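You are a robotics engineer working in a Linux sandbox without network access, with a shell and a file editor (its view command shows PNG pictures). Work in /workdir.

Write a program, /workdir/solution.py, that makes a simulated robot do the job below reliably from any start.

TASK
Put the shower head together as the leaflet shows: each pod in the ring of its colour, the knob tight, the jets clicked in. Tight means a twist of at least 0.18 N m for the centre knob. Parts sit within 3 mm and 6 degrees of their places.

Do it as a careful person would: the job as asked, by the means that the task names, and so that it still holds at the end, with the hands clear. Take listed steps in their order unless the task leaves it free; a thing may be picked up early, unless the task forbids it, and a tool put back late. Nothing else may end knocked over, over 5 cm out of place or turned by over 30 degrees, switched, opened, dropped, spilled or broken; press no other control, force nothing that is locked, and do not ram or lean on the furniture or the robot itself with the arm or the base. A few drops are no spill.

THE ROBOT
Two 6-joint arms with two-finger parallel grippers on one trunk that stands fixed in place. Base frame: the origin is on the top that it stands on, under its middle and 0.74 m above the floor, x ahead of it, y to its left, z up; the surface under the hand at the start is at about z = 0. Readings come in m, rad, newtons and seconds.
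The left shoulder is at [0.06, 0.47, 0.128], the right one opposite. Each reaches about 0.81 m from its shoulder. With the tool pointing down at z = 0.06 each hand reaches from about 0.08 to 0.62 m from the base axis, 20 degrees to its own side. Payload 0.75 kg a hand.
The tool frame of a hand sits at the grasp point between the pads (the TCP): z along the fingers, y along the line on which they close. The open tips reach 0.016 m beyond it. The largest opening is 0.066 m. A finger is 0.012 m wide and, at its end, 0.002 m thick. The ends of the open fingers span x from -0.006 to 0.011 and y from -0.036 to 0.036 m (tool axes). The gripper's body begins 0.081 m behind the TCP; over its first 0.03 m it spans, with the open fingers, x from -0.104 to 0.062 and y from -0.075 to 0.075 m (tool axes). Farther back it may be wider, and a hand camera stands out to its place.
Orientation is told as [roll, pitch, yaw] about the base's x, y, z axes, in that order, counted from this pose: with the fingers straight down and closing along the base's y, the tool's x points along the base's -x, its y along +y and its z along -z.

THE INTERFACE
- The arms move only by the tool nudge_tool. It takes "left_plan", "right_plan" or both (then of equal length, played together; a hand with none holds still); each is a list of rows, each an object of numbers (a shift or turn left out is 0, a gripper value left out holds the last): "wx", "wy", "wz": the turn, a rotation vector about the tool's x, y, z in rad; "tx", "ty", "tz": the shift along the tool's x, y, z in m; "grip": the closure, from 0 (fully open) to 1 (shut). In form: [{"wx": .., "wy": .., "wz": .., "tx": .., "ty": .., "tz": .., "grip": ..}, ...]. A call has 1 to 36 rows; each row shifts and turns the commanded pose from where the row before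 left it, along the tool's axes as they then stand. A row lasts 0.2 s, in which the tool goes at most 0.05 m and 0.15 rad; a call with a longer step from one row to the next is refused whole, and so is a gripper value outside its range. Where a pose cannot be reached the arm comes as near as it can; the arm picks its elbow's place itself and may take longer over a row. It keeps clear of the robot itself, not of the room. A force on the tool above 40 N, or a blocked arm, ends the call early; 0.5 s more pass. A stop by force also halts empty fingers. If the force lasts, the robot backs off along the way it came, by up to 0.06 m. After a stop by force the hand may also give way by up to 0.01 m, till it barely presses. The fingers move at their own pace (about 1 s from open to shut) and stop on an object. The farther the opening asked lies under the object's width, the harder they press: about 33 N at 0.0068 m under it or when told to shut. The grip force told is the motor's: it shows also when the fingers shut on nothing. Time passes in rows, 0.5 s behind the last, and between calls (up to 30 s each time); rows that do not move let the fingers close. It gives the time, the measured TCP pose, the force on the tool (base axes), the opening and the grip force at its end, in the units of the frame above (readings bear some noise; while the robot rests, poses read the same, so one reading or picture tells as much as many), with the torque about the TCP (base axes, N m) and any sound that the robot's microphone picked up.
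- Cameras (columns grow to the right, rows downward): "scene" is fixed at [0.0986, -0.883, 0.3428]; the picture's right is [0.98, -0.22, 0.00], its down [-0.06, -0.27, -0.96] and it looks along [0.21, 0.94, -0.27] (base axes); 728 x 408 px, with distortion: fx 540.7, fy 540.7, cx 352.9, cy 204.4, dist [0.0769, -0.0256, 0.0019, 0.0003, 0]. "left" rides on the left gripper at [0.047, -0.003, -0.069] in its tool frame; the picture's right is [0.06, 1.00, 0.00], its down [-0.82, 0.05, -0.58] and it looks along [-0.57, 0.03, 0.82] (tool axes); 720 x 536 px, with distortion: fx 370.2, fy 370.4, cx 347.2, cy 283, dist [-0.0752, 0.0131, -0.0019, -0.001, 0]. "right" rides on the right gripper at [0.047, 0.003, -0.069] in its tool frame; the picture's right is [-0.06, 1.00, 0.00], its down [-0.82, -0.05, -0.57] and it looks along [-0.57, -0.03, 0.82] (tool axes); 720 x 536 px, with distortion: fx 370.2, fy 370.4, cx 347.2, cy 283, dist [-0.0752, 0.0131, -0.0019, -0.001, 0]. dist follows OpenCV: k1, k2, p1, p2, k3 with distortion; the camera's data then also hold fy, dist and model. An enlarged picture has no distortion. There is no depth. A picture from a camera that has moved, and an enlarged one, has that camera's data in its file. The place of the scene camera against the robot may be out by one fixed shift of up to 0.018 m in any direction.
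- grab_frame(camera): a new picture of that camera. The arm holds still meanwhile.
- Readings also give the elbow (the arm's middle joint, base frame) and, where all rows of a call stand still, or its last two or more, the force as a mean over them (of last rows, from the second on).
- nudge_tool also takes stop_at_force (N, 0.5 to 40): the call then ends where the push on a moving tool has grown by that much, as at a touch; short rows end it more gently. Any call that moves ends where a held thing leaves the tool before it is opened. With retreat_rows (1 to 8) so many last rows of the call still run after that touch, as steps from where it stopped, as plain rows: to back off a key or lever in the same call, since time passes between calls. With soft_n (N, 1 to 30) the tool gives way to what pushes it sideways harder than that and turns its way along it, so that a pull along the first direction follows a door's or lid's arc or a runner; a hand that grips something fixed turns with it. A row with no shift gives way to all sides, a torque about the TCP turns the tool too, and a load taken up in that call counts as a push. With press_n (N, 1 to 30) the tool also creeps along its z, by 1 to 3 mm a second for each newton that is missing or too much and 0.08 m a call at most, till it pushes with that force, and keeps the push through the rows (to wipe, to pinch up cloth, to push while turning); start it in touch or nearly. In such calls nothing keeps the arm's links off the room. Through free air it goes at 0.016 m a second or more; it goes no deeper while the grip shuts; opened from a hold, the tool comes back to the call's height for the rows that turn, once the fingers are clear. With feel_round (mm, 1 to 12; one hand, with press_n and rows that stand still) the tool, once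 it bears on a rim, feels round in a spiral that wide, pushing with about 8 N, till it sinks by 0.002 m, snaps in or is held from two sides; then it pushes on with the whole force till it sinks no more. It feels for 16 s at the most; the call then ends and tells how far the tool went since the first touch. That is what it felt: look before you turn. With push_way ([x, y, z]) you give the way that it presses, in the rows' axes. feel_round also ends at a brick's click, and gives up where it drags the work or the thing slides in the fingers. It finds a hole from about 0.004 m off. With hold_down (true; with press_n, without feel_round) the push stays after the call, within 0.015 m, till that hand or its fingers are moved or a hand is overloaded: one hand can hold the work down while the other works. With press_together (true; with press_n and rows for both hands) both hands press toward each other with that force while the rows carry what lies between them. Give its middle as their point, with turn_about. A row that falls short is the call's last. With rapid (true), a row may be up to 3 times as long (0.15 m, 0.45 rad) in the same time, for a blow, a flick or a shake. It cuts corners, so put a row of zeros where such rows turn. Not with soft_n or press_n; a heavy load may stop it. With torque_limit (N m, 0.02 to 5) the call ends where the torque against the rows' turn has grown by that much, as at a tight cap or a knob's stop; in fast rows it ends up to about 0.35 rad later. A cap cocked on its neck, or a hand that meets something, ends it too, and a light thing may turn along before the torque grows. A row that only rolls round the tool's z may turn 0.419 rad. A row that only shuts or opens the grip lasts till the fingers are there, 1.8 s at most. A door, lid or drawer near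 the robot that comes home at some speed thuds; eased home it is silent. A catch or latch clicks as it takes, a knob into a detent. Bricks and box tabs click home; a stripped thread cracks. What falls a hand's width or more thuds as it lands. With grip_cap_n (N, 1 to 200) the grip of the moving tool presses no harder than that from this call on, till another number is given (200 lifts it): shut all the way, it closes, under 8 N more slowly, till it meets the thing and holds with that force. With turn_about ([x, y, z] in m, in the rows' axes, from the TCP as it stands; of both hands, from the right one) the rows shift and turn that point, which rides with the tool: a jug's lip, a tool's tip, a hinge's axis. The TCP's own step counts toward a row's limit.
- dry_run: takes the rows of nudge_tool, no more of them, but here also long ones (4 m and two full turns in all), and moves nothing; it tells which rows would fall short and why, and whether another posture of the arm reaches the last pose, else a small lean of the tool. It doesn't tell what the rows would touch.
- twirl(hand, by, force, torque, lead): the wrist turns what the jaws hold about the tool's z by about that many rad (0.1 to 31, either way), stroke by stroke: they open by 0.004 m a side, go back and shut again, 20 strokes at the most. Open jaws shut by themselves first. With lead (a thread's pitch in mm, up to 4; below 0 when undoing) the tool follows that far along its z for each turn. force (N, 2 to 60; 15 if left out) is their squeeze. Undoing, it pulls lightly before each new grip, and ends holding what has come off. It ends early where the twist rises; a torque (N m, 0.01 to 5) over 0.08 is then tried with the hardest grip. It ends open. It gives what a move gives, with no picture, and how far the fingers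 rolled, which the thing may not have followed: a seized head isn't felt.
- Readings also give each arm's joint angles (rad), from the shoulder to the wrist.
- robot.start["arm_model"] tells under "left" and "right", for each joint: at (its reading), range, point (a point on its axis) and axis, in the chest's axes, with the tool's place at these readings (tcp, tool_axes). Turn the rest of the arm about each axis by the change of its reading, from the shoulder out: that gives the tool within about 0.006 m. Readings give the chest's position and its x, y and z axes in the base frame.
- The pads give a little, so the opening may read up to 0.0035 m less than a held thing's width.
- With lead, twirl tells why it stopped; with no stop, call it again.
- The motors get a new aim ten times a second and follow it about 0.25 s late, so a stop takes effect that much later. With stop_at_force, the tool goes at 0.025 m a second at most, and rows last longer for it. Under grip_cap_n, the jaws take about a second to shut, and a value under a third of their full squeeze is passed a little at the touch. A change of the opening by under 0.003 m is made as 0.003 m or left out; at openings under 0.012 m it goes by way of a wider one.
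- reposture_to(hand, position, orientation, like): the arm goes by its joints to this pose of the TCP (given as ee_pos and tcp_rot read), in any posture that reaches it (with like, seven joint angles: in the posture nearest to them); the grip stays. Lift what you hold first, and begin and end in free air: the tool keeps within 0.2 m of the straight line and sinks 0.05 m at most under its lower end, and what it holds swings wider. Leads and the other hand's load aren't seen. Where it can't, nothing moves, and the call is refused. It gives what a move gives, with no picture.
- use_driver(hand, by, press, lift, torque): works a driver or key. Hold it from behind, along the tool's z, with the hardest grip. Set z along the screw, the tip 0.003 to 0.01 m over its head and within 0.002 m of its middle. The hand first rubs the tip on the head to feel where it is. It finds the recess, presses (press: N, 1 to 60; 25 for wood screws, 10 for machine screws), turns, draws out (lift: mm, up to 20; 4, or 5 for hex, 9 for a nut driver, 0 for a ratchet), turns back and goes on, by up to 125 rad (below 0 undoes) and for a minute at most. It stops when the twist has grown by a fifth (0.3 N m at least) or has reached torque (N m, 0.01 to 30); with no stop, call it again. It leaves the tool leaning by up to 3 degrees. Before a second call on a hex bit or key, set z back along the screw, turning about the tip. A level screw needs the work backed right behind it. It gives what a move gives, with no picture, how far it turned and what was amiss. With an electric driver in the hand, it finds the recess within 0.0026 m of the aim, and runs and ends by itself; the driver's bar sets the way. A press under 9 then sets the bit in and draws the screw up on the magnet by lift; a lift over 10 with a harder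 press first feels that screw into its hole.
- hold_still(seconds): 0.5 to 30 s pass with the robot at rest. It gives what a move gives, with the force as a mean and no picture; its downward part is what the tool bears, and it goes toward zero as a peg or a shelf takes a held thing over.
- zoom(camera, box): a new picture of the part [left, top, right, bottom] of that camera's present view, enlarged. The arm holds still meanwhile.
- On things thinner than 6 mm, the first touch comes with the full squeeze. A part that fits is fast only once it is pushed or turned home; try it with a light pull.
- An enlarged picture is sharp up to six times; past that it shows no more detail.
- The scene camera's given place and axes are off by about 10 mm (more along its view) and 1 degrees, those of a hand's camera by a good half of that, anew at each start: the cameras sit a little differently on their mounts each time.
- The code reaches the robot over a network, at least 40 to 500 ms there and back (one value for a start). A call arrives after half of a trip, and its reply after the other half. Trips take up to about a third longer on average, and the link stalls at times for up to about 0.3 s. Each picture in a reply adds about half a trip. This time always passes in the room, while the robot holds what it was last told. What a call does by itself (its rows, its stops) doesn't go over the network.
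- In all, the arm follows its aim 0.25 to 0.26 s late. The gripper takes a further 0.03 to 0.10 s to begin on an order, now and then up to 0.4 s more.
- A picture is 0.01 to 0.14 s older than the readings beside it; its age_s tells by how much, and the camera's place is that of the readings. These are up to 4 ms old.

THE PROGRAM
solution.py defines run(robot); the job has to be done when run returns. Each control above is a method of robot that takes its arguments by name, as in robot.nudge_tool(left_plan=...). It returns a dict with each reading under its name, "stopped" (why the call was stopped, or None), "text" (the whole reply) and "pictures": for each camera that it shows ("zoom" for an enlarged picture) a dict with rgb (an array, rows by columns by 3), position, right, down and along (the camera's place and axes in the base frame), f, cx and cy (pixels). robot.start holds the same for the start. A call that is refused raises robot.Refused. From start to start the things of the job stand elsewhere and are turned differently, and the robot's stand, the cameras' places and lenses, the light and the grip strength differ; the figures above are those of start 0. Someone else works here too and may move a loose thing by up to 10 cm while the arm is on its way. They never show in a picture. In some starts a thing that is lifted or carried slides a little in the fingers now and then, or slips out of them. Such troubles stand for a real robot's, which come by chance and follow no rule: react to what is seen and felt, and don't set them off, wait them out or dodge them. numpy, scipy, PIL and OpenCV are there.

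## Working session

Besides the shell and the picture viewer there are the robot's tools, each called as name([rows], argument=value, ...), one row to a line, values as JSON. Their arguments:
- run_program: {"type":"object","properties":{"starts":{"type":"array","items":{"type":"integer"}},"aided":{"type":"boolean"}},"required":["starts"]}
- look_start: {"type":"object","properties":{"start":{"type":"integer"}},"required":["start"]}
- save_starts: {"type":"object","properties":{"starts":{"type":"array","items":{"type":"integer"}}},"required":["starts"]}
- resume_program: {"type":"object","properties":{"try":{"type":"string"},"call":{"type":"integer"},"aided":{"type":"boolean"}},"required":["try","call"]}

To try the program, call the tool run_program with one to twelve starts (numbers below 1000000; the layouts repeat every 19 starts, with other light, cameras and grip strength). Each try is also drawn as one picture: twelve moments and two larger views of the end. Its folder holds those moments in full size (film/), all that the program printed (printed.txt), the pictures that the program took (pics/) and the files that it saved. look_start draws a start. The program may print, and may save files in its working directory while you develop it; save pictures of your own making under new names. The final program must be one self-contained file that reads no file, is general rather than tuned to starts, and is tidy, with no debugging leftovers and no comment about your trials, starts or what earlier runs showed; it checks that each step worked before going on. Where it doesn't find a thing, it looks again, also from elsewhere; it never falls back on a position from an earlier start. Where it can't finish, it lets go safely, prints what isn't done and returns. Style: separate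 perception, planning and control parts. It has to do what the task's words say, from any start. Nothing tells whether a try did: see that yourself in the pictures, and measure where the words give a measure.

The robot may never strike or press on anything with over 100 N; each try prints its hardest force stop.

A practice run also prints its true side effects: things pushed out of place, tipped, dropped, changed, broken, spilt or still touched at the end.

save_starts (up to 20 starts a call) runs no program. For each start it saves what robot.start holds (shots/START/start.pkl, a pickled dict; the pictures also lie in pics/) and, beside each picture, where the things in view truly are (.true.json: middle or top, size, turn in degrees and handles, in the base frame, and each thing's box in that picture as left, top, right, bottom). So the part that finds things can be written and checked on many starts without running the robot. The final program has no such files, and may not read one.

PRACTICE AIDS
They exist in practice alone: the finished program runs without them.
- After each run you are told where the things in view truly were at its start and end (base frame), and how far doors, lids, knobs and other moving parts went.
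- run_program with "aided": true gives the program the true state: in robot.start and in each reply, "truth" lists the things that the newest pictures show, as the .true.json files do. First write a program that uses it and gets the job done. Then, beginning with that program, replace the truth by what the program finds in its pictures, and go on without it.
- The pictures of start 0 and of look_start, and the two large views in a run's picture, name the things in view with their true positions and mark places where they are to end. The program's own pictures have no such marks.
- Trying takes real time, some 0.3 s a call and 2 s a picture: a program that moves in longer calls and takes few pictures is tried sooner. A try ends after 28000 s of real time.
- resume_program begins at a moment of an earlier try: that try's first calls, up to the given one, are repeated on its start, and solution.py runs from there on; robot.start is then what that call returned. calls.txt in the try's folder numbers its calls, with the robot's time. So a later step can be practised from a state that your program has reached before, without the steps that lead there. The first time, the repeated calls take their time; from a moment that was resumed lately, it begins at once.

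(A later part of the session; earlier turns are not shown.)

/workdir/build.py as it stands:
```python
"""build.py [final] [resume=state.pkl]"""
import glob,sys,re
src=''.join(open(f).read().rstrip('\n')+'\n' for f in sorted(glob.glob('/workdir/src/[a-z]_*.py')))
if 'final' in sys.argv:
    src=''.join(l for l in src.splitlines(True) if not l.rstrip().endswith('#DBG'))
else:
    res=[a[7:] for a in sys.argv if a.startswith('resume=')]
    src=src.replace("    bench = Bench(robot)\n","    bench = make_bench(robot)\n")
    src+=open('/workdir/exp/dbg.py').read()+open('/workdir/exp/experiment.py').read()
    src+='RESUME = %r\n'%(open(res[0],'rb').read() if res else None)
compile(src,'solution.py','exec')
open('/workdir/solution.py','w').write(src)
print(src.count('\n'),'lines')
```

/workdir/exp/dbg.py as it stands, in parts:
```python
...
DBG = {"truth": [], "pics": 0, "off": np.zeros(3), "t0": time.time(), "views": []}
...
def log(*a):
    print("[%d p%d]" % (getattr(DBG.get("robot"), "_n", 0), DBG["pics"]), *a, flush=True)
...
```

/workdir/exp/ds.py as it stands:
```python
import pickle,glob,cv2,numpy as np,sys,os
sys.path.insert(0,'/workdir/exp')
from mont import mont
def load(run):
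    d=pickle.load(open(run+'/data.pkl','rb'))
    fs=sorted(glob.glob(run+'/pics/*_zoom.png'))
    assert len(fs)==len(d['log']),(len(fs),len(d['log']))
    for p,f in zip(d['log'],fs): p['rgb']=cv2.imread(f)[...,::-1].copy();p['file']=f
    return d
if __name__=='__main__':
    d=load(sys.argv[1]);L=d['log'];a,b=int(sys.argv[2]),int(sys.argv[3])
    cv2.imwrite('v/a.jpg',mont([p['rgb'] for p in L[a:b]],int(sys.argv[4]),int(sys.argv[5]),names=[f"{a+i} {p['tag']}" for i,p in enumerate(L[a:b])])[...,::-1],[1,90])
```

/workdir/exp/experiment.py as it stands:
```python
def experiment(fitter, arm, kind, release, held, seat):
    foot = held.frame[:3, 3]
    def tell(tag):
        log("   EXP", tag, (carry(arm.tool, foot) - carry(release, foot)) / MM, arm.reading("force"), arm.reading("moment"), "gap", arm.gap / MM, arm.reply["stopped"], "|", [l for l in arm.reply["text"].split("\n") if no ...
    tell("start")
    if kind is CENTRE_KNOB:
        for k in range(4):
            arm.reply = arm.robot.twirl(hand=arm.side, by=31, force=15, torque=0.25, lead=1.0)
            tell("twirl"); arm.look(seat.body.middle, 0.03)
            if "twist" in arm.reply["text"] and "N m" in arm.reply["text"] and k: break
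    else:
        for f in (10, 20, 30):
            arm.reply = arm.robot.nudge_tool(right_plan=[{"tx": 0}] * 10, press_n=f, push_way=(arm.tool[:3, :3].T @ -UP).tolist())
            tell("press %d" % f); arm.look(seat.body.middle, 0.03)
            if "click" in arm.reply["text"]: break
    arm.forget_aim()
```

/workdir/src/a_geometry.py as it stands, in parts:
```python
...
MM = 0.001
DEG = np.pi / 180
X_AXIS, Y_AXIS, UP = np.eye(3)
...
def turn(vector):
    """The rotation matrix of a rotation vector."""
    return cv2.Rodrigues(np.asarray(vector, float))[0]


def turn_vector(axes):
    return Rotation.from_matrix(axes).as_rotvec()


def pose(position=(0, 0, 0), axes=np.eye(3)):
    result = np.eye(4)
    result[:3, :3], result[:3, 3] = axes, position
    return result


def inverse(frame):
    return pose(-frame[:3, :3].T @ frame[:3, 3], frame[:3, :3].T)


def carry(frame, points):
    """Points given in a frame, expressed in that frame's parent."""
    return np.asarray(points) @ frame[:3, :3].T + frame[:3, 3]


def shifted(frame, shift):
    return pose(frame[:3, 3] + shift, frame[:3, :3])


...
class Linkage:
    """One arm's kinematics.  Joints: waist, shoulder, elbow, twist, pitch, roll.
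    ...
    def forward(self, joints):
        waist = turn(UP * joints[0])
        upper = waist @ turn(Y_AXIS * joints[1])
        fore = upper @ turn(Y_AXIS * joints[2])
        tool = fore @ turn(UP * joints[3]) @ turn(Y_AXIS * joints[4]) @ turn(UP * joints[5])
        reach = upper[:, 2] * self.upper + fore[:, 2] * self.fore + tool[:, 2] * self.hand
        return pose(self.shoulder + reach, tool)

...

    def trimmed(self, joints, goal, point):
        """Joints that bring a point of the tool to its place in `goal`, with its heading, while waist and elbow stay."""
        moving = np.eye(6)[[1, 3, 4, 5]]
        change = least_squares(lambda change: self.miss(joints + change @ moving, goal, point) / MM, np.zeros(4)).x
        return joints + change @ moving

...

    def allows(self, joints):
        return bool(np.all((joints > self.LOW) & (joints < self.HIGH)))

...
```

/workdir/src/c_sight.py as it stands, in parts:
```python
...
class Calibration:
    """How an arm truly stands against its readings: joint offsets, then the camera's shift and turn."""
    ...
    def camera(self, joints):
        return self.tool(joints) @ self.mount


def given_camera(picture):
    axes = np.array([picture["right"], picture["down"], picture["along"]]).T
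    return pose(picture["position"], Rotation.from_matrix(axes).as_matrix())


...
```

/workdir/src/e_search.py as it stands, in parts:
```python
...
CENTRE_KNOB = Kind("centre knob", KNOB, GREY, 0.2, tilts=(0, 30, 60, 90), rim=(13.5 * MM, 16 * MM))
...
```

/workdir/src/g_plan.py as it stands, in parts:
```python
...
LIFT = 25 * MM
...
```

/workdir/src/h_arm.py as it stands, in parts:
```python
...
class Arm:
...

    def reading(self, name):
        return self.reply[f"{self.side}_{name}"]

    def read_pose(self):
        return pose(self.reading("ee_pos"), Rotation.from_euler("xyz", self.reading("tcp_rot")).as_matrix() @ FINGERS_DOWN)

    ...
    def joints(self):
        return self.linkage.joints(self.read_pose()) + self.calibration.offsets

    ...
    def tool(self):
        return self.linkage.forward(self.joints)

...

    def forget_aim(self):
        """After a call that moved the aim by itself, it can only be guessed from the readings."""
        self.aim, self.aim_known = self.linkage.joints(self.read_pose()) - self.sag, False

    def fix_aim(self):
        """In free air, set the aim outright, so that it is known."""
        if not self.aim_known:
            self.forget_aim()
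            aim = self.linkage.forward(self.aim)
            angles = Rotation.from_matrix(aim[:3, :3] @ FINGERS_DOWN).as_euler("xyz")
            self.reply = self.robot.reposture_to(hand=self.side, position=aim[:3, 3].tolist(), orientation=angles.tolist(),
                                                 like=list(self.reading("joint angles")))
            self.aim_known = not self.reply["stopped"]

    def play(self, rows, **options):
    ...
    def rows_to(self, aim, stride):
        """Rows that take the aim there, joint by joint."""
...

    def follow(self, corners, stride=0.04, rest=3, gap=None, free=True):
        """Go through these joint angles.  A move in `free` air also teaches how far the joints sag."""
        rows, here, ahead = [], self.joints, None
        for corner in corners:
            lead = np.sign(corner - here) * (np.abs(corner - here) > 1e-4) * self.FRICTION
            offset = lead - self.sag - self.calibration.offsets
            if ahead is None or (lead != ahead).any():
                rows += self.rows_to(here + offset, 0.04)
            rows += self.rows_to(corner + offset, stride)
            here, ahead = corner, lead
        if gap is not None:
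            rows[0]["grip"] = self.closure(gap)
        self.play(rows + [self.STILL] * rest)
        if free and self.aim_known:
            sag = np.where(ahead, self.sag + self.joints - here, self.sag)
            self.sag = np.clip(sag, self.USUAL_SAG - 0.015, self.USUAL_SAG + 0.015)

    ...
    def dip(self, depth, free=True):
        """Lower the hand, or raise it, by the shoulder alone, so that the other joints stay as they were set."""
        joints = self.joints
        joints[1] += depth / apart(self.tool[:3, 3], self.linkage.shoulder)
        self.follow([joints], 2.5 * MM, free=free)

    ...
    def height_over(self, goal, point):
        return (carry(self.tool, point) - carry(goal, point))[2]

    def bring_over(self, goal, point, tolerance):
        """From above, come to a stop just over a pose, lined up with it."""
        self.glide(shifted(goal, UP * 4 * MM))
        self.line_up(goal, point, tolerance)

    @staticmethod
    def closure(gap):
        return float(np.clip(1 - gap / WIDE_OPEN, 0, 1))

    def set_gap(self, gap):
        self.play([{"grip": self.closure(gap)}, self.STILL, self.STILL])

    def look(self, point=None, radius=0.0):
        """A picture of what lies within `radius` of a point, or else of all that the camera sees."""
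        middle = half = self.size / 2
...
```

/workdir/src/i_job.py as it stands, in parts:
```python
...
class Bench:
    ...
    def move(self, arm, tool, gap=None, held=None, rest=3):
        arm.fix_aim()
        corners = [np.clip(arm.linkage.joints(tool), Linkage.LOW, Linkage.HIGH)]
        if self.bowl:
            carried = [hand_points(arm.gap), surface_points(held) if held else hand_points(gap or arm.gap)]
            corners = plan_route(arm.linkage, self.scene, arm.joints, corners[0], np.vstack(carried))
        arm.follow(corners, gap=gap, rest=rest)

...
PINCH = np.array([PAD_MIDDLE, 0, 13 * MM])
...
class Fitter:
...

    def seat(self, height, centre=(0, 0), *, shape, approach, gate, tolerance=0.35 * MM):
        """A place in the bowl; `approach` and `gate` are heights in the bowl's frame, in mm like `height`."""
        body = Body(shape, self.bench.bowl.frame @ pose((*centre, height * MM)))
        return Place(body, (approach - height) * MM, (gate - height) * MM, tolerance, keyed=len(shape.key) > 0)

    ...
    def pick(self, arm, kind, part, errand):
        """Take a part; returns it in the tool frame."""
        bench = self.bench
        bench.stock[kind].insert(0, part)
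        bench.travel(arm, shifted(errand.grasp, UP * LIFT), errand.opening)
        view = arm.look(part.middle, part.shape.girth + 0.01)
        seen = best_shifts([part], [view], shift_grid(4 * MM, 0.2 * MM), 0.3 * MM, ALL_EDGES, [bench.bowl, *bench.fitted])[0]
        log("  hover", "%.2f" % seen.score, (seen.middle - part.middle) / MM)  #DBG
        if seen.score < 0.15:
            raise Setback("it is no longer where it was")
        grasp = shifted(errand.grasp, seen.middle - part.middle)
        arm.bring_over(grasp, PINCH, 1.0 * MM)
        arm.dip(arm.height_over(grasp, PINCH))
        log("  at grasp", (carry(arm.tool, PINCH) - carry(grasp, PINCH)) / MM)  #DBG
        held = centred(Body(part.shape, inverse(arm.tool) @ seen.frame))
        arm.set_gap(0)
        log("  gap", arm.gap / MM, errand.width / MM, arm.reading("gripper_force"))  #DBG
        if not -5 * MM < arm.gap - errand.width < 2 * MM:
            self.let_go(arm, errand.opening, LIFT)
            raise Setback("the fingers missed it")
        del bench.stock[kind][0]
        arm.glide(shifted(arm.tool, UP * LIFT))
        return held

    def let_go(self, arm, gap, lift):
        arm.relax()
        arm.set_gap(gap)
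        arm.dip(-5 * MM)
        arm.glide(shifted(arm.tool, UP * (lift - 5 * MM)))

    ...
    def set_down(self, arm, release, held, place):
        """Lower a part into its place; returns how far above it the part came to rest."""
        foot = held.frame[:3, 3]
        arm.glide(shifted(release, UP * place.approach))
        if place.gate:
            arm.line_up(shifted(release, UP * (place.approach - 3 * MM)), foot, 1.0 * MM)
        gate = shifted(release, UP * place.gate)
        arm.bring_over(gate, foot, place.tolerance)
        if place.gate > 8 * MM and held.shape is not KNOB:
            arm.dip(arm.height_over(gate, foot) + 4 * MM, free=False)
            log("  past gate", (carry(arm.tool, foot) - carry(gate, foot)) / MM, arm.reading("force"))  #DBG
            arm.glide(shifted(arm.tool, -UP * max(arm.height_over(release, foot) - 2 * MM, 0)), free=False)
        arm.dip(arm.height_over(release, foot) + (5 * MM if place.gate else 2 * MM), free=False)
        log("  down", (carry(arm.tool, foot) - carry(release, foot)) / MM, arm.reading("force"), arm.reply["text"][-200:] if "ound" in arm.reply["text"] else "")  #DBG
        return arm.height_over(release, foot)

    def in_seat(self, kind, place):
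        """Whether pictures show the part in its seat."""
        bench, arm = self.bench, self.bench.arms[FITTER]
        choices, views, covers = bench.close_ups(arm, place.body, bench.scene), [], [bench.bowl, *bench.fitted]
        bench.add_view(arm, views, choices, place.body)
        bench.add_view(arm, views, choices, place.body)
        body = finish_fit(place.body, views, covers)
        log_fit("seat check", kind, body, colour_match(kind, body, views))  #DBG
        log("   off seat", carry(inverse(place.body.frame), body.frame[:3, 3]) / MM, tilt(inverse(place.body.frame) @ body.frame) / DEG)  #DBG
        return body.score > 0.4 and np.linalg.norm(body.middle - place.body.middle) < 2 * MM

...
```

```bash
cd /workdir && cat src/e_search.py src/d_calib.py; cat exp/dev.py
```

```text
# =============================================================================
# Perception: telling the parts apart, and searching the table for them
# =============================================================================

WORK_AREA = np.array([(0.10, -0.54), (0.56, 0.40)])
ANY_TILT = (0, 30, 60, 90, 120, 150, 180)


@dataclass(frozen=True)
class Kind:
    """A sort of part.

    `hue` is its redness and yellowness; `shade` is 1 for white and -1 for black.
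    Shiny parts are better told by their `rim`, a radius and a height.
    """

    name: str
    shape: Shape
    hue: tuple
    hue_range: float
    shade: int = 0
    tilts: tuple = ANY_TILT
    rim: tuple = ()

    def hue_likeness(self, tones):
        return np.exp(-(np.linalg.norm(tones[..., 1:] - self.hue, axis=-1) / self.hue_range) ** 4)

    def likeness(self, tones, background):
        """How much tones look like this kind, standing out from their background."""
        difference = tones - background
        likeness = self.hue_likeness(tones) * np.minimum(np.linalg.norm(difference, axis=-1) / 0.25, 1)
        return likeness * np.clip(1 + (self.shade * difference[..., 0] - 0.05) / 0.15 * abs(self.shade), 0, 1)


GREY = (0.04, 0.03)
BODY = Kind("shower head body", BOWL, GREY, 0.2, tilts=(0,), rim=(50 * MM, 39 * MM))
FLOW_LIMITER = Kind("flow limiter", LIMITER, (-0.42, 0.2), 0.27)
MINERAL_POD = Kind("white pod", POD, GREY, 0.17, shade=1)
CARBON_POD = Kind("black pod", POD, GREY, 0.17, shade=-1)
CLAY_POD = Kind("brown pod", POD, (0.52, 0.46), 0.24)
CHANNEL = Kind("channel plate", CHANNEL_PLATE, (-0.5, -0.62), 0.4, tilts=(0, 12))
MASSAGE_ROTOR = Kind("rotor", ROTOR, (0.56, 0.8), 0.32, tilts=(0, 15, 30))
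SPRAY = Kind("spray plate", SPRAY_PLATE, GREY, 0.17, shade=1, tilts=(0, 12))
CENTRE_KNOB = Kind("centre knob", KNOB, GREY, 0.2, tilts=(0, 30, 60, 90), rim=(13.5 * MM, 16 * MM))
JET_NOZZLE = Kind("jet", JET, (-0.68, -0.25), 0.33)


def background_of(view, radius):
    """The tones that the picture would have without things of this radius."""
    height, width = view.open.shape
    shrink = max(radius * view.focal / view.eye[2] / 3, 1)
    small = cv2.resize(view.tones, None, fx=1 / shrink, fy=1 / shrink, interpolation=cv2.INTER_AREA)
    hidden = cv2.resize(view.open, small.shape[1::-1], interpolation=cv2.INTER_NEAREST) == 0
    small[hidden] = np.median(small[~hidden], axis=0)
    offset = np.array([-3, 1.5, 1.5], np.float32)
    coded = cv2.medianBlur(np.clip((small + offset) * 80, 0, 255).astype(np.uint8), 19)
    return cv2.resize(coded.astype(np.float32) / 80 - offset, (width, height))


def patch_map(kind, views, points, free):
    """Over a grid of points, how far the views show a patch of this kind's colour and size."""
    size = kind.shape.girth / (points[0, 1, 0] - points[0, 0, 0])
    total, weight = np.zeros((2, *free.shape))
    for view in views:
        pixels = view.project(points).astype(np.float32)
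        seen = cv2.remap(view.open, pixels, None, cv2.INTER_NEAREST) * free * -view.rays(pixels)[..., 2] ** 3
        likeness = kind.likeness(view.tones, background_of(view, kind.shape.girth)).astype(np.float32)
        likeness = cv2.remap(likeness, pixels, None, cv2.INTER_LINEAR) * seen
        total += ndimage.gaussian_filter(likeness, 0.5 * size) - ndimage.gaussian_filter(likeness, 1.5 * size)
        weight += ndimage.gaussian_filter(seen, 0.5 * size)
    return total / (weight + 0.5)


def circle_votes(view, radius, height, points):
    """Over a grid of points, how much of a level circle about each the view shows."""
    rows, columns, angles, strength = view.edge_pixels
    pixels = np.c_[columns, rows].astype(float)
    places = view.on_level(pixels, height)[:, :2]
    along = view.on_level(pixels + np.c_[-np.sin(angles), np.cos(angles)], height)[:, :2] - places
    cell = points[0, 1, 0] - points[0, 0, 0]
    lengths = np.tile(np.minimum(np.linalg.norm(along, axis=1), cell) * strength, 2)
    inward = np.vstack([unit(along), -unit(along)])[:, ::-1] * (1, -1)
    centres = (np.vstack([places, places]) + radius * inward - points[0, 0, :2]) / cell + 0.5
    sectors = np.zeros((8, *points.shape[:2]))
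    within = ((centres > 0) & (centres < points.shape[1::-1])).all(axis=1)
    sector = (np.arctan2(*inward[within].T) // (np.pi / 4)).astype(int) % 8
    np.add.at(sectors, (sector, *centres[within, ::-1].astype(int).T), lengths[within])
    blur = 0.1 * radius / cell
    return np.minimum(ndimage.gaussian_filter(sectors, (0, blur, blur)) * 8 * blur**2 / radius, 1).mean(axis=0)


def rim_map(kind, views, points, free):
    """Over a grid of points, how far the views show this kind's rim, standing on the table or the board."""
    radius, height = kind.rim
    total, weight = np.zeros((2, *free.shape))
    for view in views:
        votes = np.maximum(*(circle_votes(view, radius, height + floor, points) for floor in (0, BOARD_TOP)))
        total += ndimage.maximum_filter(votes**3, 5)
        weight += view.shows(points)
    return ndimage.gaussian_filter(total / (ndimage.gaussian_filter(weight, 8) + 1), 1) * free * 2


def likely_places(kind, views, count, taken=lambda points: False):
    """Where on the table the views suggest a thing of this kind, the likeliest first."""
    cell = min(kind.shape.girth / (8 if kind.rim else 4), 4 * MM)
    xs, ys = (np.arange(low, high, cell) for low, high in WORK_AREA.T)
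    points = np.stack(np.meshgrid(xs, ys, [kind.shape.height / 2 + BOARD_TOP * 0.7]), axis=-1)[:, :, 0]
    free = ~np.broadcast_to(taken(points), points.shape[:2])
    places = []
    for make_map in [rim_map] * bool(kind.rim) + [patch_map] * (kind is not BODY):
        score = make_map(kind, views, points, free)
        peaks = (score == ndimage.maximum_filter(score, int(2 * kind.shape.girth / cell) + 1)) & (score > 0.05)
        best = points[peaks][np.argsort(-score[peaks])[:count]]
        places += [place for place in best if all(apart(place, other) > kind.shape.girth for other in places)]
    return places


def colour_match(kind, body, views):
    """How much the picture within a fitted body looks like this kind, from 0 to 1."""
    shape = body.shape
    inside = carry(body.frame, np.vstack([np.c_[circle(radius * 0.85, 8), np.full(8, height)] for radius, height in shape.walls[::2]]))
    around = body.middle + np.c_[circle(shape.radius * 2.2, 16), np.zeros(16)]
    shares = []
    for view in views:
        if view.shows(inside).any() and view.shows(around).any():
            tones = view.at(view.tones, view.project(inside[view.shows(inside)]))
            background = np.median(view.at(view.tones, view.project(around[view.shows(around)])), axis=0)
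            shares.append(kind.likeness(tones, background).mean())
    return np.mean(shares) if shares else 0.0


def conviction(kind, body, views):
    return body.score * np.sqrt(colour_match(kind, body, views))


def rough_fit(kind, views, place, reach):
    """A fit near a place, from the three views that show it largest; scored by edges and colour."""
    showing = sorted((view for view in views if view.shows(place[None])[0]), key=lambda view: -view.scale(place))
    near = [view.cropped(place, 1.5 * kind.shape.radius + kind.shape.girth + reach) for view in showing[:3]]
    if not near:
        return body_at(kind.shape, place)
    body = fit_anyhow(kind.shape, near, place, reach, kind.tilts)
    body.score = conviction(kind, body, near)
    return body


def take_stock(wanted, views):
    """For each kind, rough fits at its likely places, the most convincing first.  `wanted` tells how many there are."""
    stock, settled = {}, []

    def taken(points):
        return np.any([np.zeros(points.shape[:2], bool)] + [np.linalg.norm(points[..., :2] - body.middle[:2], axis=-1)
                                                           < body.shape.girth + 3 * MM for body in settled], axis=0)

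    for kind in sorted(wanted, key=lambda kind: (kind.hue == GREY and kind is not SPRAY, -kind.shade)):
        places = likely_places(kind, views, wanted[kind] + (3 if kind.hue == GREY else 1), taken)
        fits = [rough_fit(kind, views, place, max(0.5 * kind.shape.girth, 10 * MM)) for place in places]
        stock[kind] = sorted((body for body in fits if body.score > 0.1), key=lambda body: -body.score)
        settled += [body for body in stock[kind][:wanted[kind]] if body.score > 0.4]
    return stock


def ring_centres(bowl, views):
    """Where each pod belongs in the bowl's frame: the small ring is the limiter's, the others go by colour."""
    small, *large = np.roll(circle(RING_CIRCLE, 4), 2, axis=0)
    tones = []
    for centre in large:
        crest = carry(bowl.frame, np.c_[centre + circle(12.8 * MM, 24), np.full(24, 12 * MM)])
        tones.append(np.median(np.vstack([view.at(view.tones, view.project(crest))[view.shows(crest) & ~bowl.hides(crest, view.eye)]
                                          for view in views]), axis=0))
    white, black, brown = max(permutations(range(3)), key=lambda k: tones[k[0]][0] - tones[k[1]][0] + 2 * tones[k[2]][1:].sum())
    return {FLOW_LIMITER: small, MINERAL_POD: large[white], CARBON_POD: large[black], CLAY_POD: large[brown]}


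def fit_in_hand(held, view):
    """Where a held part truly sits, in the tool frame; it may have slid, or swung about the line between the pads."""
    expected = Body(held.shape, view.tool @ held.frame)
    closing, pinch = view.tool[:3, 1], carry(view.tool, (0, 0, 13 * MM))
    shifts = shift_grid(6 * MM, 0.4 * MM)[:, [0, 2, 1]] @ view.tool[:3, :3].T
    fits = []
    for swing in np.array([0, -10, 10, -20, 20, -35, 35, -50, 50]) * DEG:
        swung = Body(held.shape, pose(pinch, turn(closing * swing)) @ pose(-pinch) @ expected.frame)
        fits.append(finish_fit(best_shifts([swung], [view], shifts, 0.4 * MM)[0], [view]))
        if fits[0].score > 0.7:
            break
    best = max(fits, key=lambda body: evidence(body, [view]))
    return Body(held.shape, inverse(view.tool) @ best.frame, best.score)


# =============================================================================
# Perception: calibrating the arms on the plates and the bowl
# =============================================================================

BOARD_TOP = 12 * MM


class Sighting:
    """A plate or the bowl as one view has it, however far that view's own pose may be out."""

    def __init__(self, shape, view, near, doubt):
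        ray = unit(near - view.eye)
        shifts = shift_grid(doubt, 1.5 * MM) @ axes_along(ray).T
        guesses = [best_shifts([body_at(shape, near + ray * depth, axes) for axes in attitudes((0, 12))], [view], shifts, 1.5 * MM)[0]
                   for depth in np.arange(-0.03, 0.031, 0.006)]
        fits = [finish_fit(guess, [view]) for guess in sorted(guesses, key=lambda body: -body.score)[:4]]
        self.view, self.shape, self.body = view, shape, max(fits, key=lambda body: body.score)
        self.matches = match(self.body, view, 0.25 * MM)

    def agrees(self, other):
        return (apart(self.body.middle, other.body.middle) < 0.035
                and self.body.frame[:3, 0] @ other.body.frame[:3, 0] > np.cos(14 * DEG))

    def misses(self, frame):
        """How far the edges lie from the thing at this pose; their root sum of squares is the mean in mm."""
        return self.matches.misses(frame) / MM / np.sqrt(self.matches.worth.sum())


def in_accord(sightings):
    """The largest group of sightings that show a thing clearly and in much the same pose."""
    clear = [sighting for sighting in sightings if sighting.body.score > 0.5]
    return max(([other for other in clear if other.agrees(sighting)] for sighting in clear), key=len, default=[])


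def adjust(sightings):
    """Fit the arms' errors and the things' poses to sightings; the bowl stands level on the board.

    Returns the things by their shapes, and each sighting's misfit.
    """
    calibrations = list(dict.fromkeys(sighting.view.calibration for sighting in sightings))
    guesses = {sighting.shape: sighting.body for sighting in reversed(sightings)}

    def apply(values):
        for k, calibration in enumerate(calibrations):
            calibration.errors = values[12 * k:12 * k + 12]
        for sighting in sightings:
            sighting.view.update()
        changes = values[12 * len(calibrations):].reshape(-1, 6)
        return {shape: body.moved(change) for (shape, body), change in zip(guesses.items(), changes)}

    def misses(values):
        things = apply(values)
        doubts = [0.01 * calibration.errors / Calibration.SPREAD for calibration in calibrations]
        if BOWL in things:
            doubts.append(0.01 * np.r_[things[BOWL].axis[:2] / (0.1 * DEG), (things[BOWL].frame[2, 3] - BOARD_TOP) / MM])
        return np.concatenate([sighting.misses(things[sighting.shape].frame) for sighting in sightings] + doubts)

    start = np.concatenate([calibration.errors for calibration in calibrations] + [np.zeros(6 * len(guesses))])
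    things = apply(least_squares(misses, start, x_scale=0.01, max_nfev=30).x)
    return things, np.array([np.linalg.norm(sighting.misses(things[sighting.shape].frame)) * MM for sighting in sightings])
import sys,glob,time,pickle,os
sys.path.insert(0,'/workdir/exp')
for _f in sorted(glob.glob('/workdir/src/[a-z]_*.py')): exec(compile(open(_f).read(),_f,'exec'))
exec(open('/workdir/exp/dbg.py').read())
from ds import load,mont
np.set_printoptions(precision=2,suppress=True,linewidth=200)
RUNS=['runs/006_start14']+['runs/007_start%d'%k for k in(0,1,2,3,5,9,11,13,15,16)]
def cals(d):
    return {h:Calibration(Linkage(d['start']['arm_model'][h],np.array(d['start']['chest position'])),d['mount'][h]) for h in('left','right')}
def views(d,C,tag,side=None):
    out=[]
    for p in d['log']:
        if p['tag']==tag and side in(None,p['side']):
            v=View(p,C[p['side']],p['gap']);v.p=p;v.rgb=p['rgb'];out.append(v)
    return out
def truth(p,name,near=None):
    t=[t for t in p['truth'] if t['name']==name]
    if not t: return None
    return t[0] if near is None else min(t,key=lambda t:apart(t['centre'],near))
def draw(view,bodies,k=1,mask=True,**which):
    im=cv2.resize(view.rgb,None,fx=k,fy=k,interpolation=cv2.INTER_CUBIC)
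    if mask:
        c,_=cv2.findContours(cv2.resize(view.open,None,fx=k,fy=k,interpolation=0),cv2.RETR_LIST,cv2.CHAIN_APPROX_SIMPLE);cv2.drawContours(im,c,-1,(255,0,255),1)
    for b in bodies:
        m=match(b,view,0.3*MM,**which)
        for (u,v),w in zip((view.project(carry(b.frame,m.points))+.5)*k-.5,m.worth):
            cv2.circle(im,(int(u*16),int(v*16)),20,(0,255,0) if w>0.4 else (255,0,0),-1,cv2.LINE_AA,4)
    return im
def show(ims,cols,w,names=None,f='v/a.jpg'): cv2.imwrite(f,mont(ims,cols,w,names=names)[...,::-1],[1,90])

def calibrated(r):
    d=load(r);C=cals(d);o=pickle.load(open('/workdir/exp/cals.pkl','rb'))[r]
    for h in C: C[h].errors=o['err'][h]
    d['off']=carry(o['plates']['spray plate'],SPRAY_PLATE.middle)-truth(d['log'][12],'spray plate')['centre'];d['plates']=o['plates']
    return d,C
def run_views(run):
    st=pickle.load(open(run+'/start.pkl','rb'));P=[]
    with open(run+'/views.pkl','rb') as f:
        while True:
            try: P.append(pickle.load(f))
            except EOFError: break
    fs=sorted(glob.glob(run+'/pics/*_zoom.png'),key=lambda f:int(os.path.basename(f).split('_')[0]))
    L={h:Linkage(st['arm_model'][h],np.array(st['chest position'])) for h in('left','right')};C={}
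    def get(k,shared=False):
        """picture number as logged (p26 -> 26)"""
        p=P[k-1];p['rgb']=cv2.imread(fs[k-1])[...,::-1].copy()
        c=C.get(p['side']) if shared else None
        if c is None:
            c=Calibration(L[p['side']],p['mount']);c.errors=p['errors'].copy()
            if shared: C[p['side']]=c
        v=View(p,c,p['gap']);v.p=p;v.rgb=p['rgb'];return v
    get.n=len(P);get.files=len(fs);get.P=P;get.L=L
    return get
```

```bash
cd /workdir && python - <<'EOF'
s=open('src/h_arm.py').read()
head='''

# =============================================================================
# Control
# =============================================================================

class Arm:
    """One arm with its gripper and camera.  Poses and joints are the true ones, as the calibration has them.

    The joints are springs with friction: each trails its aim whichever way it goes, and sags under the
    arm's weight, so the aim is set ahead by as much.  `intent` is the pose that the arm was last sent to.
    """

    FRICTION = np.array([3.5, 19, 5, 1.5, 4.5, 5.5]) * 1e-3
    STIFFNESS = np.array([90, 180, 250, 40, 100, 15])
    WEIGHT_AT_WRIST = 8.0
    SWAY = np.array([10, 0, 0, -14, 0, 14]) * 1e-3
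    RUN_UP = 15 * MM
    STILL = {"tx": 0.0}

    def __init__(self, robot, side):
        self.robot, self.side, self.reply = robot, side, robot.start
        self.linkage = Linkage(robot.start["arm_model"][side], np.array(robot.start["chest position"]))
        picture = robot.start["pictures"][side]
        self.size, self.focal, self.centre = np.array(picture["rgb"].shape[1::-1]), picture["f"], (picture["cx"], picture["cy"])
        self.calibration = Calibration(self.linkage, inverse(self.read_pose()) @ given_camera(picture))
        self.bias = np.zeros(6)
        self.forget_aim()

'''
mid=s[s.index('    def reading(self'):s.index('    def forget_aim')]
new='''    def give(self, joints, point, force):
        """How far the joints yield to a weight at a point of the tool."""
        return force * self.linkage.levers(joints, point) / self.STIFFNESS

    def aim_for(self, joints):
        sag = self.give(joints, -UP * self.linkage.hand, self.WEIGHT_AT_WRIST)
        return joints - sag - self.bias - self.calibration.offsets

    def forget_aim(self):
        """After a call that moved the aim by itself, it can only be guessed from the readings."""
        self.aim, self.aim_known, self.intent = self.aim_for(self.joints), False, self.tool

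'''
mid2=s[s.index('    def fix_aim'):s.index('    def follow')]
new2='''    def rows_through(self, start, corners, stride):
        """Rows that take the arm from these joint angles through those."""
        rows, ahead = [], None
        for corner in corners:
            lead = np.sign(corner - start) * (np.abs(corner - start) > 3e-4) * self.FRICTION
            if ahead is None or (lead != ahead).any():
                rows += self.rows_to(self.aim_for(start) + lead, 0.04)
            rows += self.rows_to(self.aim_for(corner) + lead, stride)
            start, ahead = corner, lead
        self.intent = self.linkage.forward(start)
        return rows

    def follow(self, corners, rest=3, gap=None):
        rows = self.rows_through(self.joints, corners, 0.04)
        if gap is not None:
            rows[0]["grip"] = self.closure(gap)
        self.play(rows + [self.STILL] * rest)

    def glide(self, goal, rest=3):
        """Go to a pose nearby along a straight line."""
        start, *corners = self.linkage.line(self.tool, goal)
        self.play(self.rows_through(start, corners, 8 * MM) + [self.STILL] * rest)

    def sink(self, depth):
        """Go on straight down, slowly."""
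        start, *corners = self.linkage.line(self.intent, shifted(self.intent, -UP * depth))
        self.play(self.rows_through(start, corners, 3 * MM) + [self.STILL] * 6)

    def come_down(self, goal):
        """Come straight down to a pose.  Before that, a dying sway frees the joints that then stand still."""
        start, *corners = self.linkage.line(shifted(goal, UP * self.RUN_UP), goal)
        rows = self.rows_through(self.joints, self.linkage.line(self.tool, shifted(goal, UP * self.RUN_UP))[1:], 8 * MM)
        for swing in range(8, -1, -1):
            rows += self.rows_to(self.aim_for(start) + self.SWAY * swing / 8 * (-1) ** swing, 0.04) + [self.STILL]
        self.play(rows + self.rows_through(start, corners, 3 * MM) + [self.STILL] * 7)

    def line_up(self, goal, point, tolerance):
        """Come down to a pose in free air, over again till a point of the tool stops close enough to its place."""
        for _ in range(6):
            self.come_down(goal)
            self.bias = np.clip(self.bias + 0.5 * (self.joints - self.linkage.joints(goal)), -0.02, 0.02)
            log("    line_up", self.miss(goal, point) / MM, "yaw %.2f" % (turn_vector(self.tool[:3, :3] @ goal[:3, :3].T)[2] / DEG), "bias", self.bias * 1e3)  #DBG
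            if np.hypot(*self.miss(goal, point)[:2]) < tolerance:
                return

    def miss(self, goal, point):
        """The way from the place that a point of the tool has in `goal` to where it is."""
        return carry(self.tool, point) - carry(goal, point)

    def push(self, point, force):
        """Bear straight down through a point of the tool, with about this force, till the next move."""
        lead = self.give(self.joints, point, force)
        lead += np.sign(lead) * (np.abs(lead) > self.FRICTION / 4) * self.FRICTION
        self.play(self.rows_to(self.aim_for(self.joints) + lead, 5 * MM) + [self.STILL] * 5)

    def relax(self):
        """Aim where the arm is, so that it pushes nowhere."""
        self.follow([self.joints], rest=1)

'''
tail=s[s.index('    @staticmethod\n    def closure'):]
open('src/h_arm.py','w').write(head+mid+new+mid2+new2+tail)

g=open('src/a_geometry.py').read()
a=g.index('    def trimmed');b=g.index('    def allows')
g=g[:a]+'''    def line(self, start, goal):
        """Joint angles along the straight line from one pose to another."""
        shift, swing = goal[:3, 3] - start[:3, 3], turn_vector(goal[:3, :3] @ start[:3, :3].T)
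        return [self.joints(pose(start[:3, 3] + shift * share, turn(swing * share) @ start[:3, :3]))
                for share in np.linspace(0, 1, int(np.linalg.norm(shift) / (7.9 * MM)) + 2)]

    def levers(self, joints, point):
        """How far a point of the tool sinks for each radian of each joint."""
        here, *moved = (carry(self.forward(joints + step), point)[2] for step in np.vstack([np.zeros(6), 1e-4 * np.eye(6)]))
        return (here - np.array(moved)) / 1e-4

'''+g[b:]
open('src/a_geometry.py','w').write(g)

j=open('src/i_job.py').read()
a=j.index('        arm.bring_over(grasp, PINCH');b=j.index('        log("  at grasp"')
j=j[:a]+'''        arm.line_up(shifted(grasp, UP * (LIFT - Arm.RUN_UP + 4 * MM)), PINCH, 1.2 * MM)
        arm.sink(arm.miss(grasp, PINCH)[2] - 3 * MM)
        for _ in range(3):
            if arm.miss(grasp, PINCH)[2] > 0.8 * MM:
                arm.sink(arm.miss(grasp, PINCH)[2])
'''+j[b:]
j=j.replace('''        arm.dip(-5 * MM)
        arm.glide(shifted(arm.tool, UP * (lift - 5 * MM)))''','''        arm.glide(shifted(arm.tool, UP * lift))''')
a=j.index('        foot = held.frame[:3, 3]\n        arm.glide');b=j.index('    def in_seat')
j=j[:a]+'''        foot = held.frame[:3, 3]
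        arm.glide(shifted(release, UP * place.approach))
        height = place.gate + 4 * MM
        arm.line_up(shifted(release, UP * height), foot, place.tolerance)
        while height > 0:
            arm.sink(7 * MM)
            height -= 7 * MM
            log("   sink", height / MM, arm.miss(release, foot) / MM, arm.reading("force"))  #DBG
            if arm.miss(release, foot)[2] > height + 4 * MM:
                break
        arm.push(foot, 6 if place.gate else 1)
        log("  down", arm.miss(release, foot) / MM, arm.reading("force"), arm.reply["text"][-200:] if "ound" in arm.reply["text"] else "")  #DBG
        return arm.miss(release, foot)[2]

'''+j[b:]
j=j.replace("tolerance=0.35 * MM","tolerance=0.6 * MM")
open('src/i_job.py','w').write(j)
open('exp/experiment.py','w').write('''def experiment(fitter, arm, kind, release, held, seat):
    foot = held.frame[:3, 3]
    def tell(tag):
        log("   EXP", tag, arm.miss(release, foot) / MM, arm.reading("force"), arm.reading("moment"), "gap", arm.gap / MM, arm.reply["stopped"], "|", [l for l in arm.reply["text"].split("\\n") if not l.startswith(("left_", "right_", "chest", "clock"))], [k for k in arm.reply if not k.startswith(("left_", "right_", "chest", "clock"))])
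    tell("start")
    if kind is CENTRE_KNOB:
        arm.push(foot, 2)
        for k in range(4):
            arm.reply = arm.robot.twirl(hand=arm.side, by=15, force=15, torque=0.25, lead=1.0)
            tell("twirl"); arm.look(seat.body.middle, 0.03)
            if "twist" in arm.reply["text"] and "N m" in arm.reply["text"] and k: break
        arm.forget_aim()
    else:
        for f in (8, 12, 16, 20, 24, 28):
            arm.push(foot, f)
            tell("press %d" % f)
            if "click" in arm.reply["text"]: break
        arm.look(seat.body.middle, 0.03)
''')
EOF
python build.py
```

```text
1862 lines
```

run_program(starts=[4,7], aided=true)

```text
start 4: the program ran to its end; ended at 2906 s after 788 calls; force stops 3, the hardest at 46 N; side effects: shower head jet2 is still touched; shower head jet3 is still touched; picture: runs/015_start4/film.png
truly, at the start (base frame, m): clay bead pod middle [0.193, 0.195, 0.008], turned 27.0 degrees; mineral bead pod middle [0.192, 0.119, 0.008], turned 72.0 degrees; carbon bead pod middle [0.246, 0.259, 0.02], turned 95.0 degrees; flow limiter middle [0.313, 0.106, 0.02], turned 176.0 degrees; channel plate middle [0.342, 0.25, 0.02], turned -33.0 degrees; massage rotor middle [0.374, 0.067, 0.018], turned -113.0 degrees; spray plate middle [0.365, -0.228, 0.019], turned -156.0 degrees; jet nozzle middle [0.483, 0.032, 0.02], turned 93.0 degrees; jet nozzle middle [0.241, -0.16, 0.02], turned -123.0 degrees; jet nozzle middle [0.233, -0.227, 0.02], turned 0.0 degrees; jet nozzle middle [0.307, -0.319, 0.02], turned 107.0 degrees; centre knob middle [0.479, -0.333, 0.021], turned -62.0 degrees; shower head body middle [0.354, -0.07, 0.044], turned -90.0 degrees; shower head parts board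 middle [0.36, -0.07, 0.015], turned -90.0 degrees; shower head leaflet middle [0.631, -0.079, 0.133], turned -89.0 degrees; small yellow t-shirt middle [0.295, 0.417, 0.03], its own corners (two of the hem, then the upper outer ends) [[0.241, 0.401, 0.001], [0.254, 0.463, 0.001], [0.277, 0.512, 0.001], [0.34, 0.399, 0.001]], the middle of its top edge [0.283, 0.468, 0.033], 21% lying open
truly, at the end (base frame, m): flow limiter middle [0.386, -0.07, 0.026], turned -82.0 degrees; channel plate middle [0.416, -0.071, 0.042], turned -91.0 degrees; massage rotor middle [0.415, -0.071, 0.044], turned -117.0 degrees; spray plate middle [0.416, -0.07, 0.058], turned -91.0 degrees; jet nozzle middle [0.483, 0.032, 0.02], turned 93.0 degrees; jet nozzle middle [0.441, -0.047, 0.059], turned -117.0 degrees; jet nozzle middle [0.44, -0.044, 0.074], turned -4.0 degrees; jet nozzle middle [0.469, -0.022, 0.019], turned -9.0 degrees; centre knob middle [0.416, -0.07, 0.075], turned -51.0 degrees; shower head body middle [0.355, -0.07, 0.044], turned -91.0 degrees; shower head parts board middle [0.36, -0.07, 0.015], turned -90.0 degrees; small yellow t-shirt middle [0.295, 0.417, 0.03], its own corners (two of the hem, then the upper outer ends) [[0.241, 0.401, 0.001], [0.254, 0.463, 0.001], [0.277, 0.512, 0.001], [0.34, 0.399, 0.001]], the middle of its top edge [0.283, 0.468, 0.033], 21% lying open; shower head leaflet middle [0.631, -0.079, 0.133], turned -89.0 degrees
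 -1.09 -0.86]
[776 p193]   gap 11.299999999999999 13.0 28.9
[779 p194]   in hand 0.79 [ 1.33  0.   14.12] -> [ 1.11  0.12 12.87] axis [  0.53   0.   -57.29] -> [  0.42   0.3  -57.29]
[781 p194]     line_up [-0.33  0.26  7.41] yaw -0.68 bias [ 0.76 -7.01 -3.15 -1.04 -1.35 -1.17]
[782 p194]    sink 1.0 [ 1.48  1.89 15.21] [2.7, 2.4, 10.5]
[783 p194]   down [ 1.5   2.12 15.11] [1.2, 1.4, 17.0] 
[783 p194]    EXP start [ 1.5   2.12 15.11] [1.2, 1.4, 17.0] [-0.1, 0.01, 0.0] gap 11.7 None | ["right joints allow a turn about the tool's z of: [2.967, -2.967]", 'stops so far: 2, the hardest at 46 N'] ['stopped', 'text', "right joints allow a turn about the tool's z of", 'stops so far', 'truth', 'pictures']
[784 p194]    EXP press 8 [ 1.49  2.23 14.7 ] [2.9, 1.8, 19.2] [-0.07, 0.04, 0.02] gap 11.7 None | ["right joints allow a turn about the tool's z of: [2.967, -2.967]", 'stops so far: 2, the hardest at 46 N'] ['stopped', 'text', "right joints allow a turn about the tool's z of", 'stops so far', 'truth', 'pictures']
[785 p194]    EXP press 12 [ 1.12  2.07 10.52] [-0.8, 0.5, 21.7] [-0.05, -0.06, 0.0] gap 11.7 None | ["right joints allow a turn about the tool's z of: [2.967, -2.967]", 'stops so far: 2, the hardest at 46 N'] ['stopped', 'text', "right joints allow a turn about the tool's z of", 'stops so far', 'truth', 'pictures']
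[786 p194]    EXP press 16 [ 1.05  1.84 10.33] [-1.5, -2.1, 30.0] [-0.04, -0.05, 0.01] gap 11.7 None | ["right joints allow a turn about the tool's z of: [2.967, -2.967]", 'stops so far: 2, the hardest at 46 N'] ['stopped', 'text', "right joints allow a turn about the tool's z of", 'stops so far', 'truth', 'pictures']
[787 p194]    EXP press 20 [ 1.07  1.83 10.23] [-2.7, -2.3, 31.2] [0.0, -0.13, 0.02] gap 11.7 None | ["right joints allow a turn about the tool's z of: [2.967, -2.967]", 'stops so far: 2, the hardest at 46 N'] ['stopped', 'text', "right joints allow a turn about the tool's z of", 'stops so far', 'truth', 'pictures']
[788 p194]    EXP press 24 [ 1.07  1.93 10.13] [0.2, 0.1, 36.6] [-0.08, -0.08, 0.01] gap 11.7 None | ["right joints allow a turn about the tool's z of: [2.967, -2.967]", 'stops so far: 2, the hardest at 46 N'] ['stopped', 'text', "right joints allow a turn about the tool's z of", 'stops so far', 'truth', 'pictures']
[789 p194] SETBACK the right arm stopped: stopped in row 2 (right hand): the force on the tool passed its limit at 46 N (the readings are from after the stop); the commanded pose is now the measured one

start 7: the program ran to its end; ended at 1784 s after 724 calls; force stops 1, the hardest at 42 N; side effects: shower head knob on the floor; picture: runs/015_start7/film.png
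truly, at the start (base frame, m): clay bead pod middle [0.189, 0.162, 0.008], turned -167.0 degrees; mineral bead pod middle [0.248, 0.242, 0.02], turned -99.0 degrees; carbon bead pod middle [0.236, 0.198, 0.02], turned -117.0 degrees; flow limiter middle [0.377, 0.028, 0.02], turned 0.0 degrees; channel plate middle [0.34, 0.214, 0.02], turned -90.0 degrees; massage rotor middle [0.482, 0.052, 0.018], turned 177.0 degrees; spray plate middle [0.356, -0.281, 0.019], turned 129.0 degrees; jet nozzle middle [0.321, 0.118, 0.02], turned -119.0 degrees; jet nozzle middle [0.257, -0.173, 0.02], turned 60.0 degrees; jet nozzle middle [0.212, -0.407, 0.008], turned -93.0 degrees; jet nozzle middle [0.455, -0.38, 0.02], turned -119.0 degrees; centre knob middle [0.403, -0.391, 0.021], turned -96.0 degrees; shower head body middle [0.354, -0.07, 0.044], turned -90.0 degrees; shower head parts board middle [0.36, -0.07, 0.015], turned -90.0 degrees; shower head leaflet middle [0.63, -0.05, 0.133], turned -89.0 degrees; hand towel middle [0.116, -0.659, 0.433], its own corners [[-0.005, -0.662, 0.305], [0.234, -0.669, 0.307], [0.232, -0.646, 0.315], [-0.002, -0.651, 0.316]], 6% lying open
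truly, at the end (base frame, m): flow limiter middle [0.388, -0.07, 0.026], turned 123.0 degrees; channel plate middle [0.417, -0.07, 0.042], turned -91.0 degrees; massage rotor middle [0.416, -0.07, 0.044], turned -138.0 degrees; spray plate middle [0.416, -0.07, 0.058], turned -90.0 degrees; jet nozzle middle [0.321, 0.118, 0.02], turned -119.0 degrees; jet nozzle middle [0.257, -0.173, 0.02], turned 60.0 degrees; jet nozzle middle [0.212, -0.407, 0.008], turned -93.0 degrees; jet nozzle middle [0.455, -0.38, 0.02], turned -119.0 degrees; shower head body middle [0.355, -0.07, 0.044], turned -90.0 degrees; shower head parts board middle [0.36, -0.07, 0.015], turned -90.0 degrees; small yellow t-shirt middle [0.295, 0.417, 0.03], its own corners (two of the hem, then the upper outer ends) [[0.241, 0.401, 0.001], [0.254, 0.463, 0.001], [0.277, 0.512, 0.001], [0.34, 0.399, 0.001]], the middle of its top edge [0.283, 0.468, 0.033], 21% lying open; shower head leaflet middle [0.63, -0.05, 0.133], turned -89.0 degrees
8 -57.29] -> [ 11.39  -1.19 -56.14]
[588 p183] SETBACK it does not sit right in the fingers
[592 p185] inspect right centre knob score 0.28 col 0.97 [424.27 -22.22  34.57] tilt 92.2 | truth off [-410.73 -329.22  756.57] tilt 101
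[596 p187] inspect right centre knob score 0.27 col 0.92 [369.86 -35.52  24.66] tilt 88.1 | truth off [-412.14  416.48  755.66] tilt 0
[602 p190] inspect right centre knob score 0.27 col 0.91 [ 372.91 -110.96   18.22] tilt 59.8 | truth off [-409.09  341.04  749.22] tilt 0
[640 p208] stock jet 0.62*(448,-383) 0.56*(318,116) 0.39*(202,-409) 0.36*(251,-173)
[640 p208] stock centre knob 0.34(355,-55) 0.26(419,-14) 0.21(261,-350)
[644 p210] inspect right centre knob score 0.27 col 0.88 [367.9  -49.5   37.18] tilt 53.3 | truth off [-414.1   402.5   768.18] tilt 0
[650 p213] inspect right centre knob score 0.59 col 0.94 [427.19 -33.41  41.8 ] tilt 90.3 | truth off [-354.81  418.59  772.8 ] tilt 0
[650 p213] errand right to [ 394.99 -180.     21.54] tilt 0 merit -19.0 open 43 psi 50 slant 40 t=1731
[652 p214]   hover 0.21 [-2.8  1.2  0. ]
[653 p214]     line_up [-1.34  1.32  5.43] yaw 0.61 bias [ -2.52   0.38 -10.37   0.65  -6.06 -12.66]
[654 p214]     line_up [0.33 0.83 5.39] yaw 0.13 bias [ -2.12  -4.14 -10.76   0.04  -6.14 -13.27]
[658 p214] SETBACK the right arm stopped: stopped in row 8 (right hand): the force on the tool passed its limit at 42 N (the readings are from after the stop); the commanded pose is now the measured one
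[663 p216] inspect right centre knob score 0.24 col 0.71 [425.31 -36.15  48.45] tilt 17.6 | truth off [-356.69  415.85  779.45] tilt 0
[667 p218] inspect right centre knob score 0.30 col 0.94 [ 262.62 -350.19   15.38] tilt 95.2 | truth off [-519.38  101.81  746.38] tilt 0
[705 p236] stock jet 0.68*(318,115) 0.49*(446,-382) 0.47*(251,-174) 0.44*(202,-406)
[705 p236] stock centre knob 0.23(343,-49) 0.22(232,244) 0.18(340,-92) 0.17(400,-19)
[709 p238] inspect right centre knob score 0.25 col 0.81 [358.57 -40.61  45.38] tilt 90.2 | truth off [-423.43  411.39  776.38] tilt 0
[714 p240] inspect left centre knob score 0.22 col 0.88 [240.88 249.14  -2.14] tilt 87.1 | truth off [-541.12  701.14  728.86] tilt 0
[719 p242] inspect right centre knob score 0.17 col 0.61 [346.22 -99.31  22.25] tilt 99.9 | truth off [-435.78  352.69  753.25] tilt 0
[725 p245] inspect right centre knob score 0.75 col 0.77 [425.61 -30.65  20.56] tilt 89.9 | truth off [-356.39  421.35  751.56] tilt 0
[725 p245] SETBACK no way to take hold of it
```

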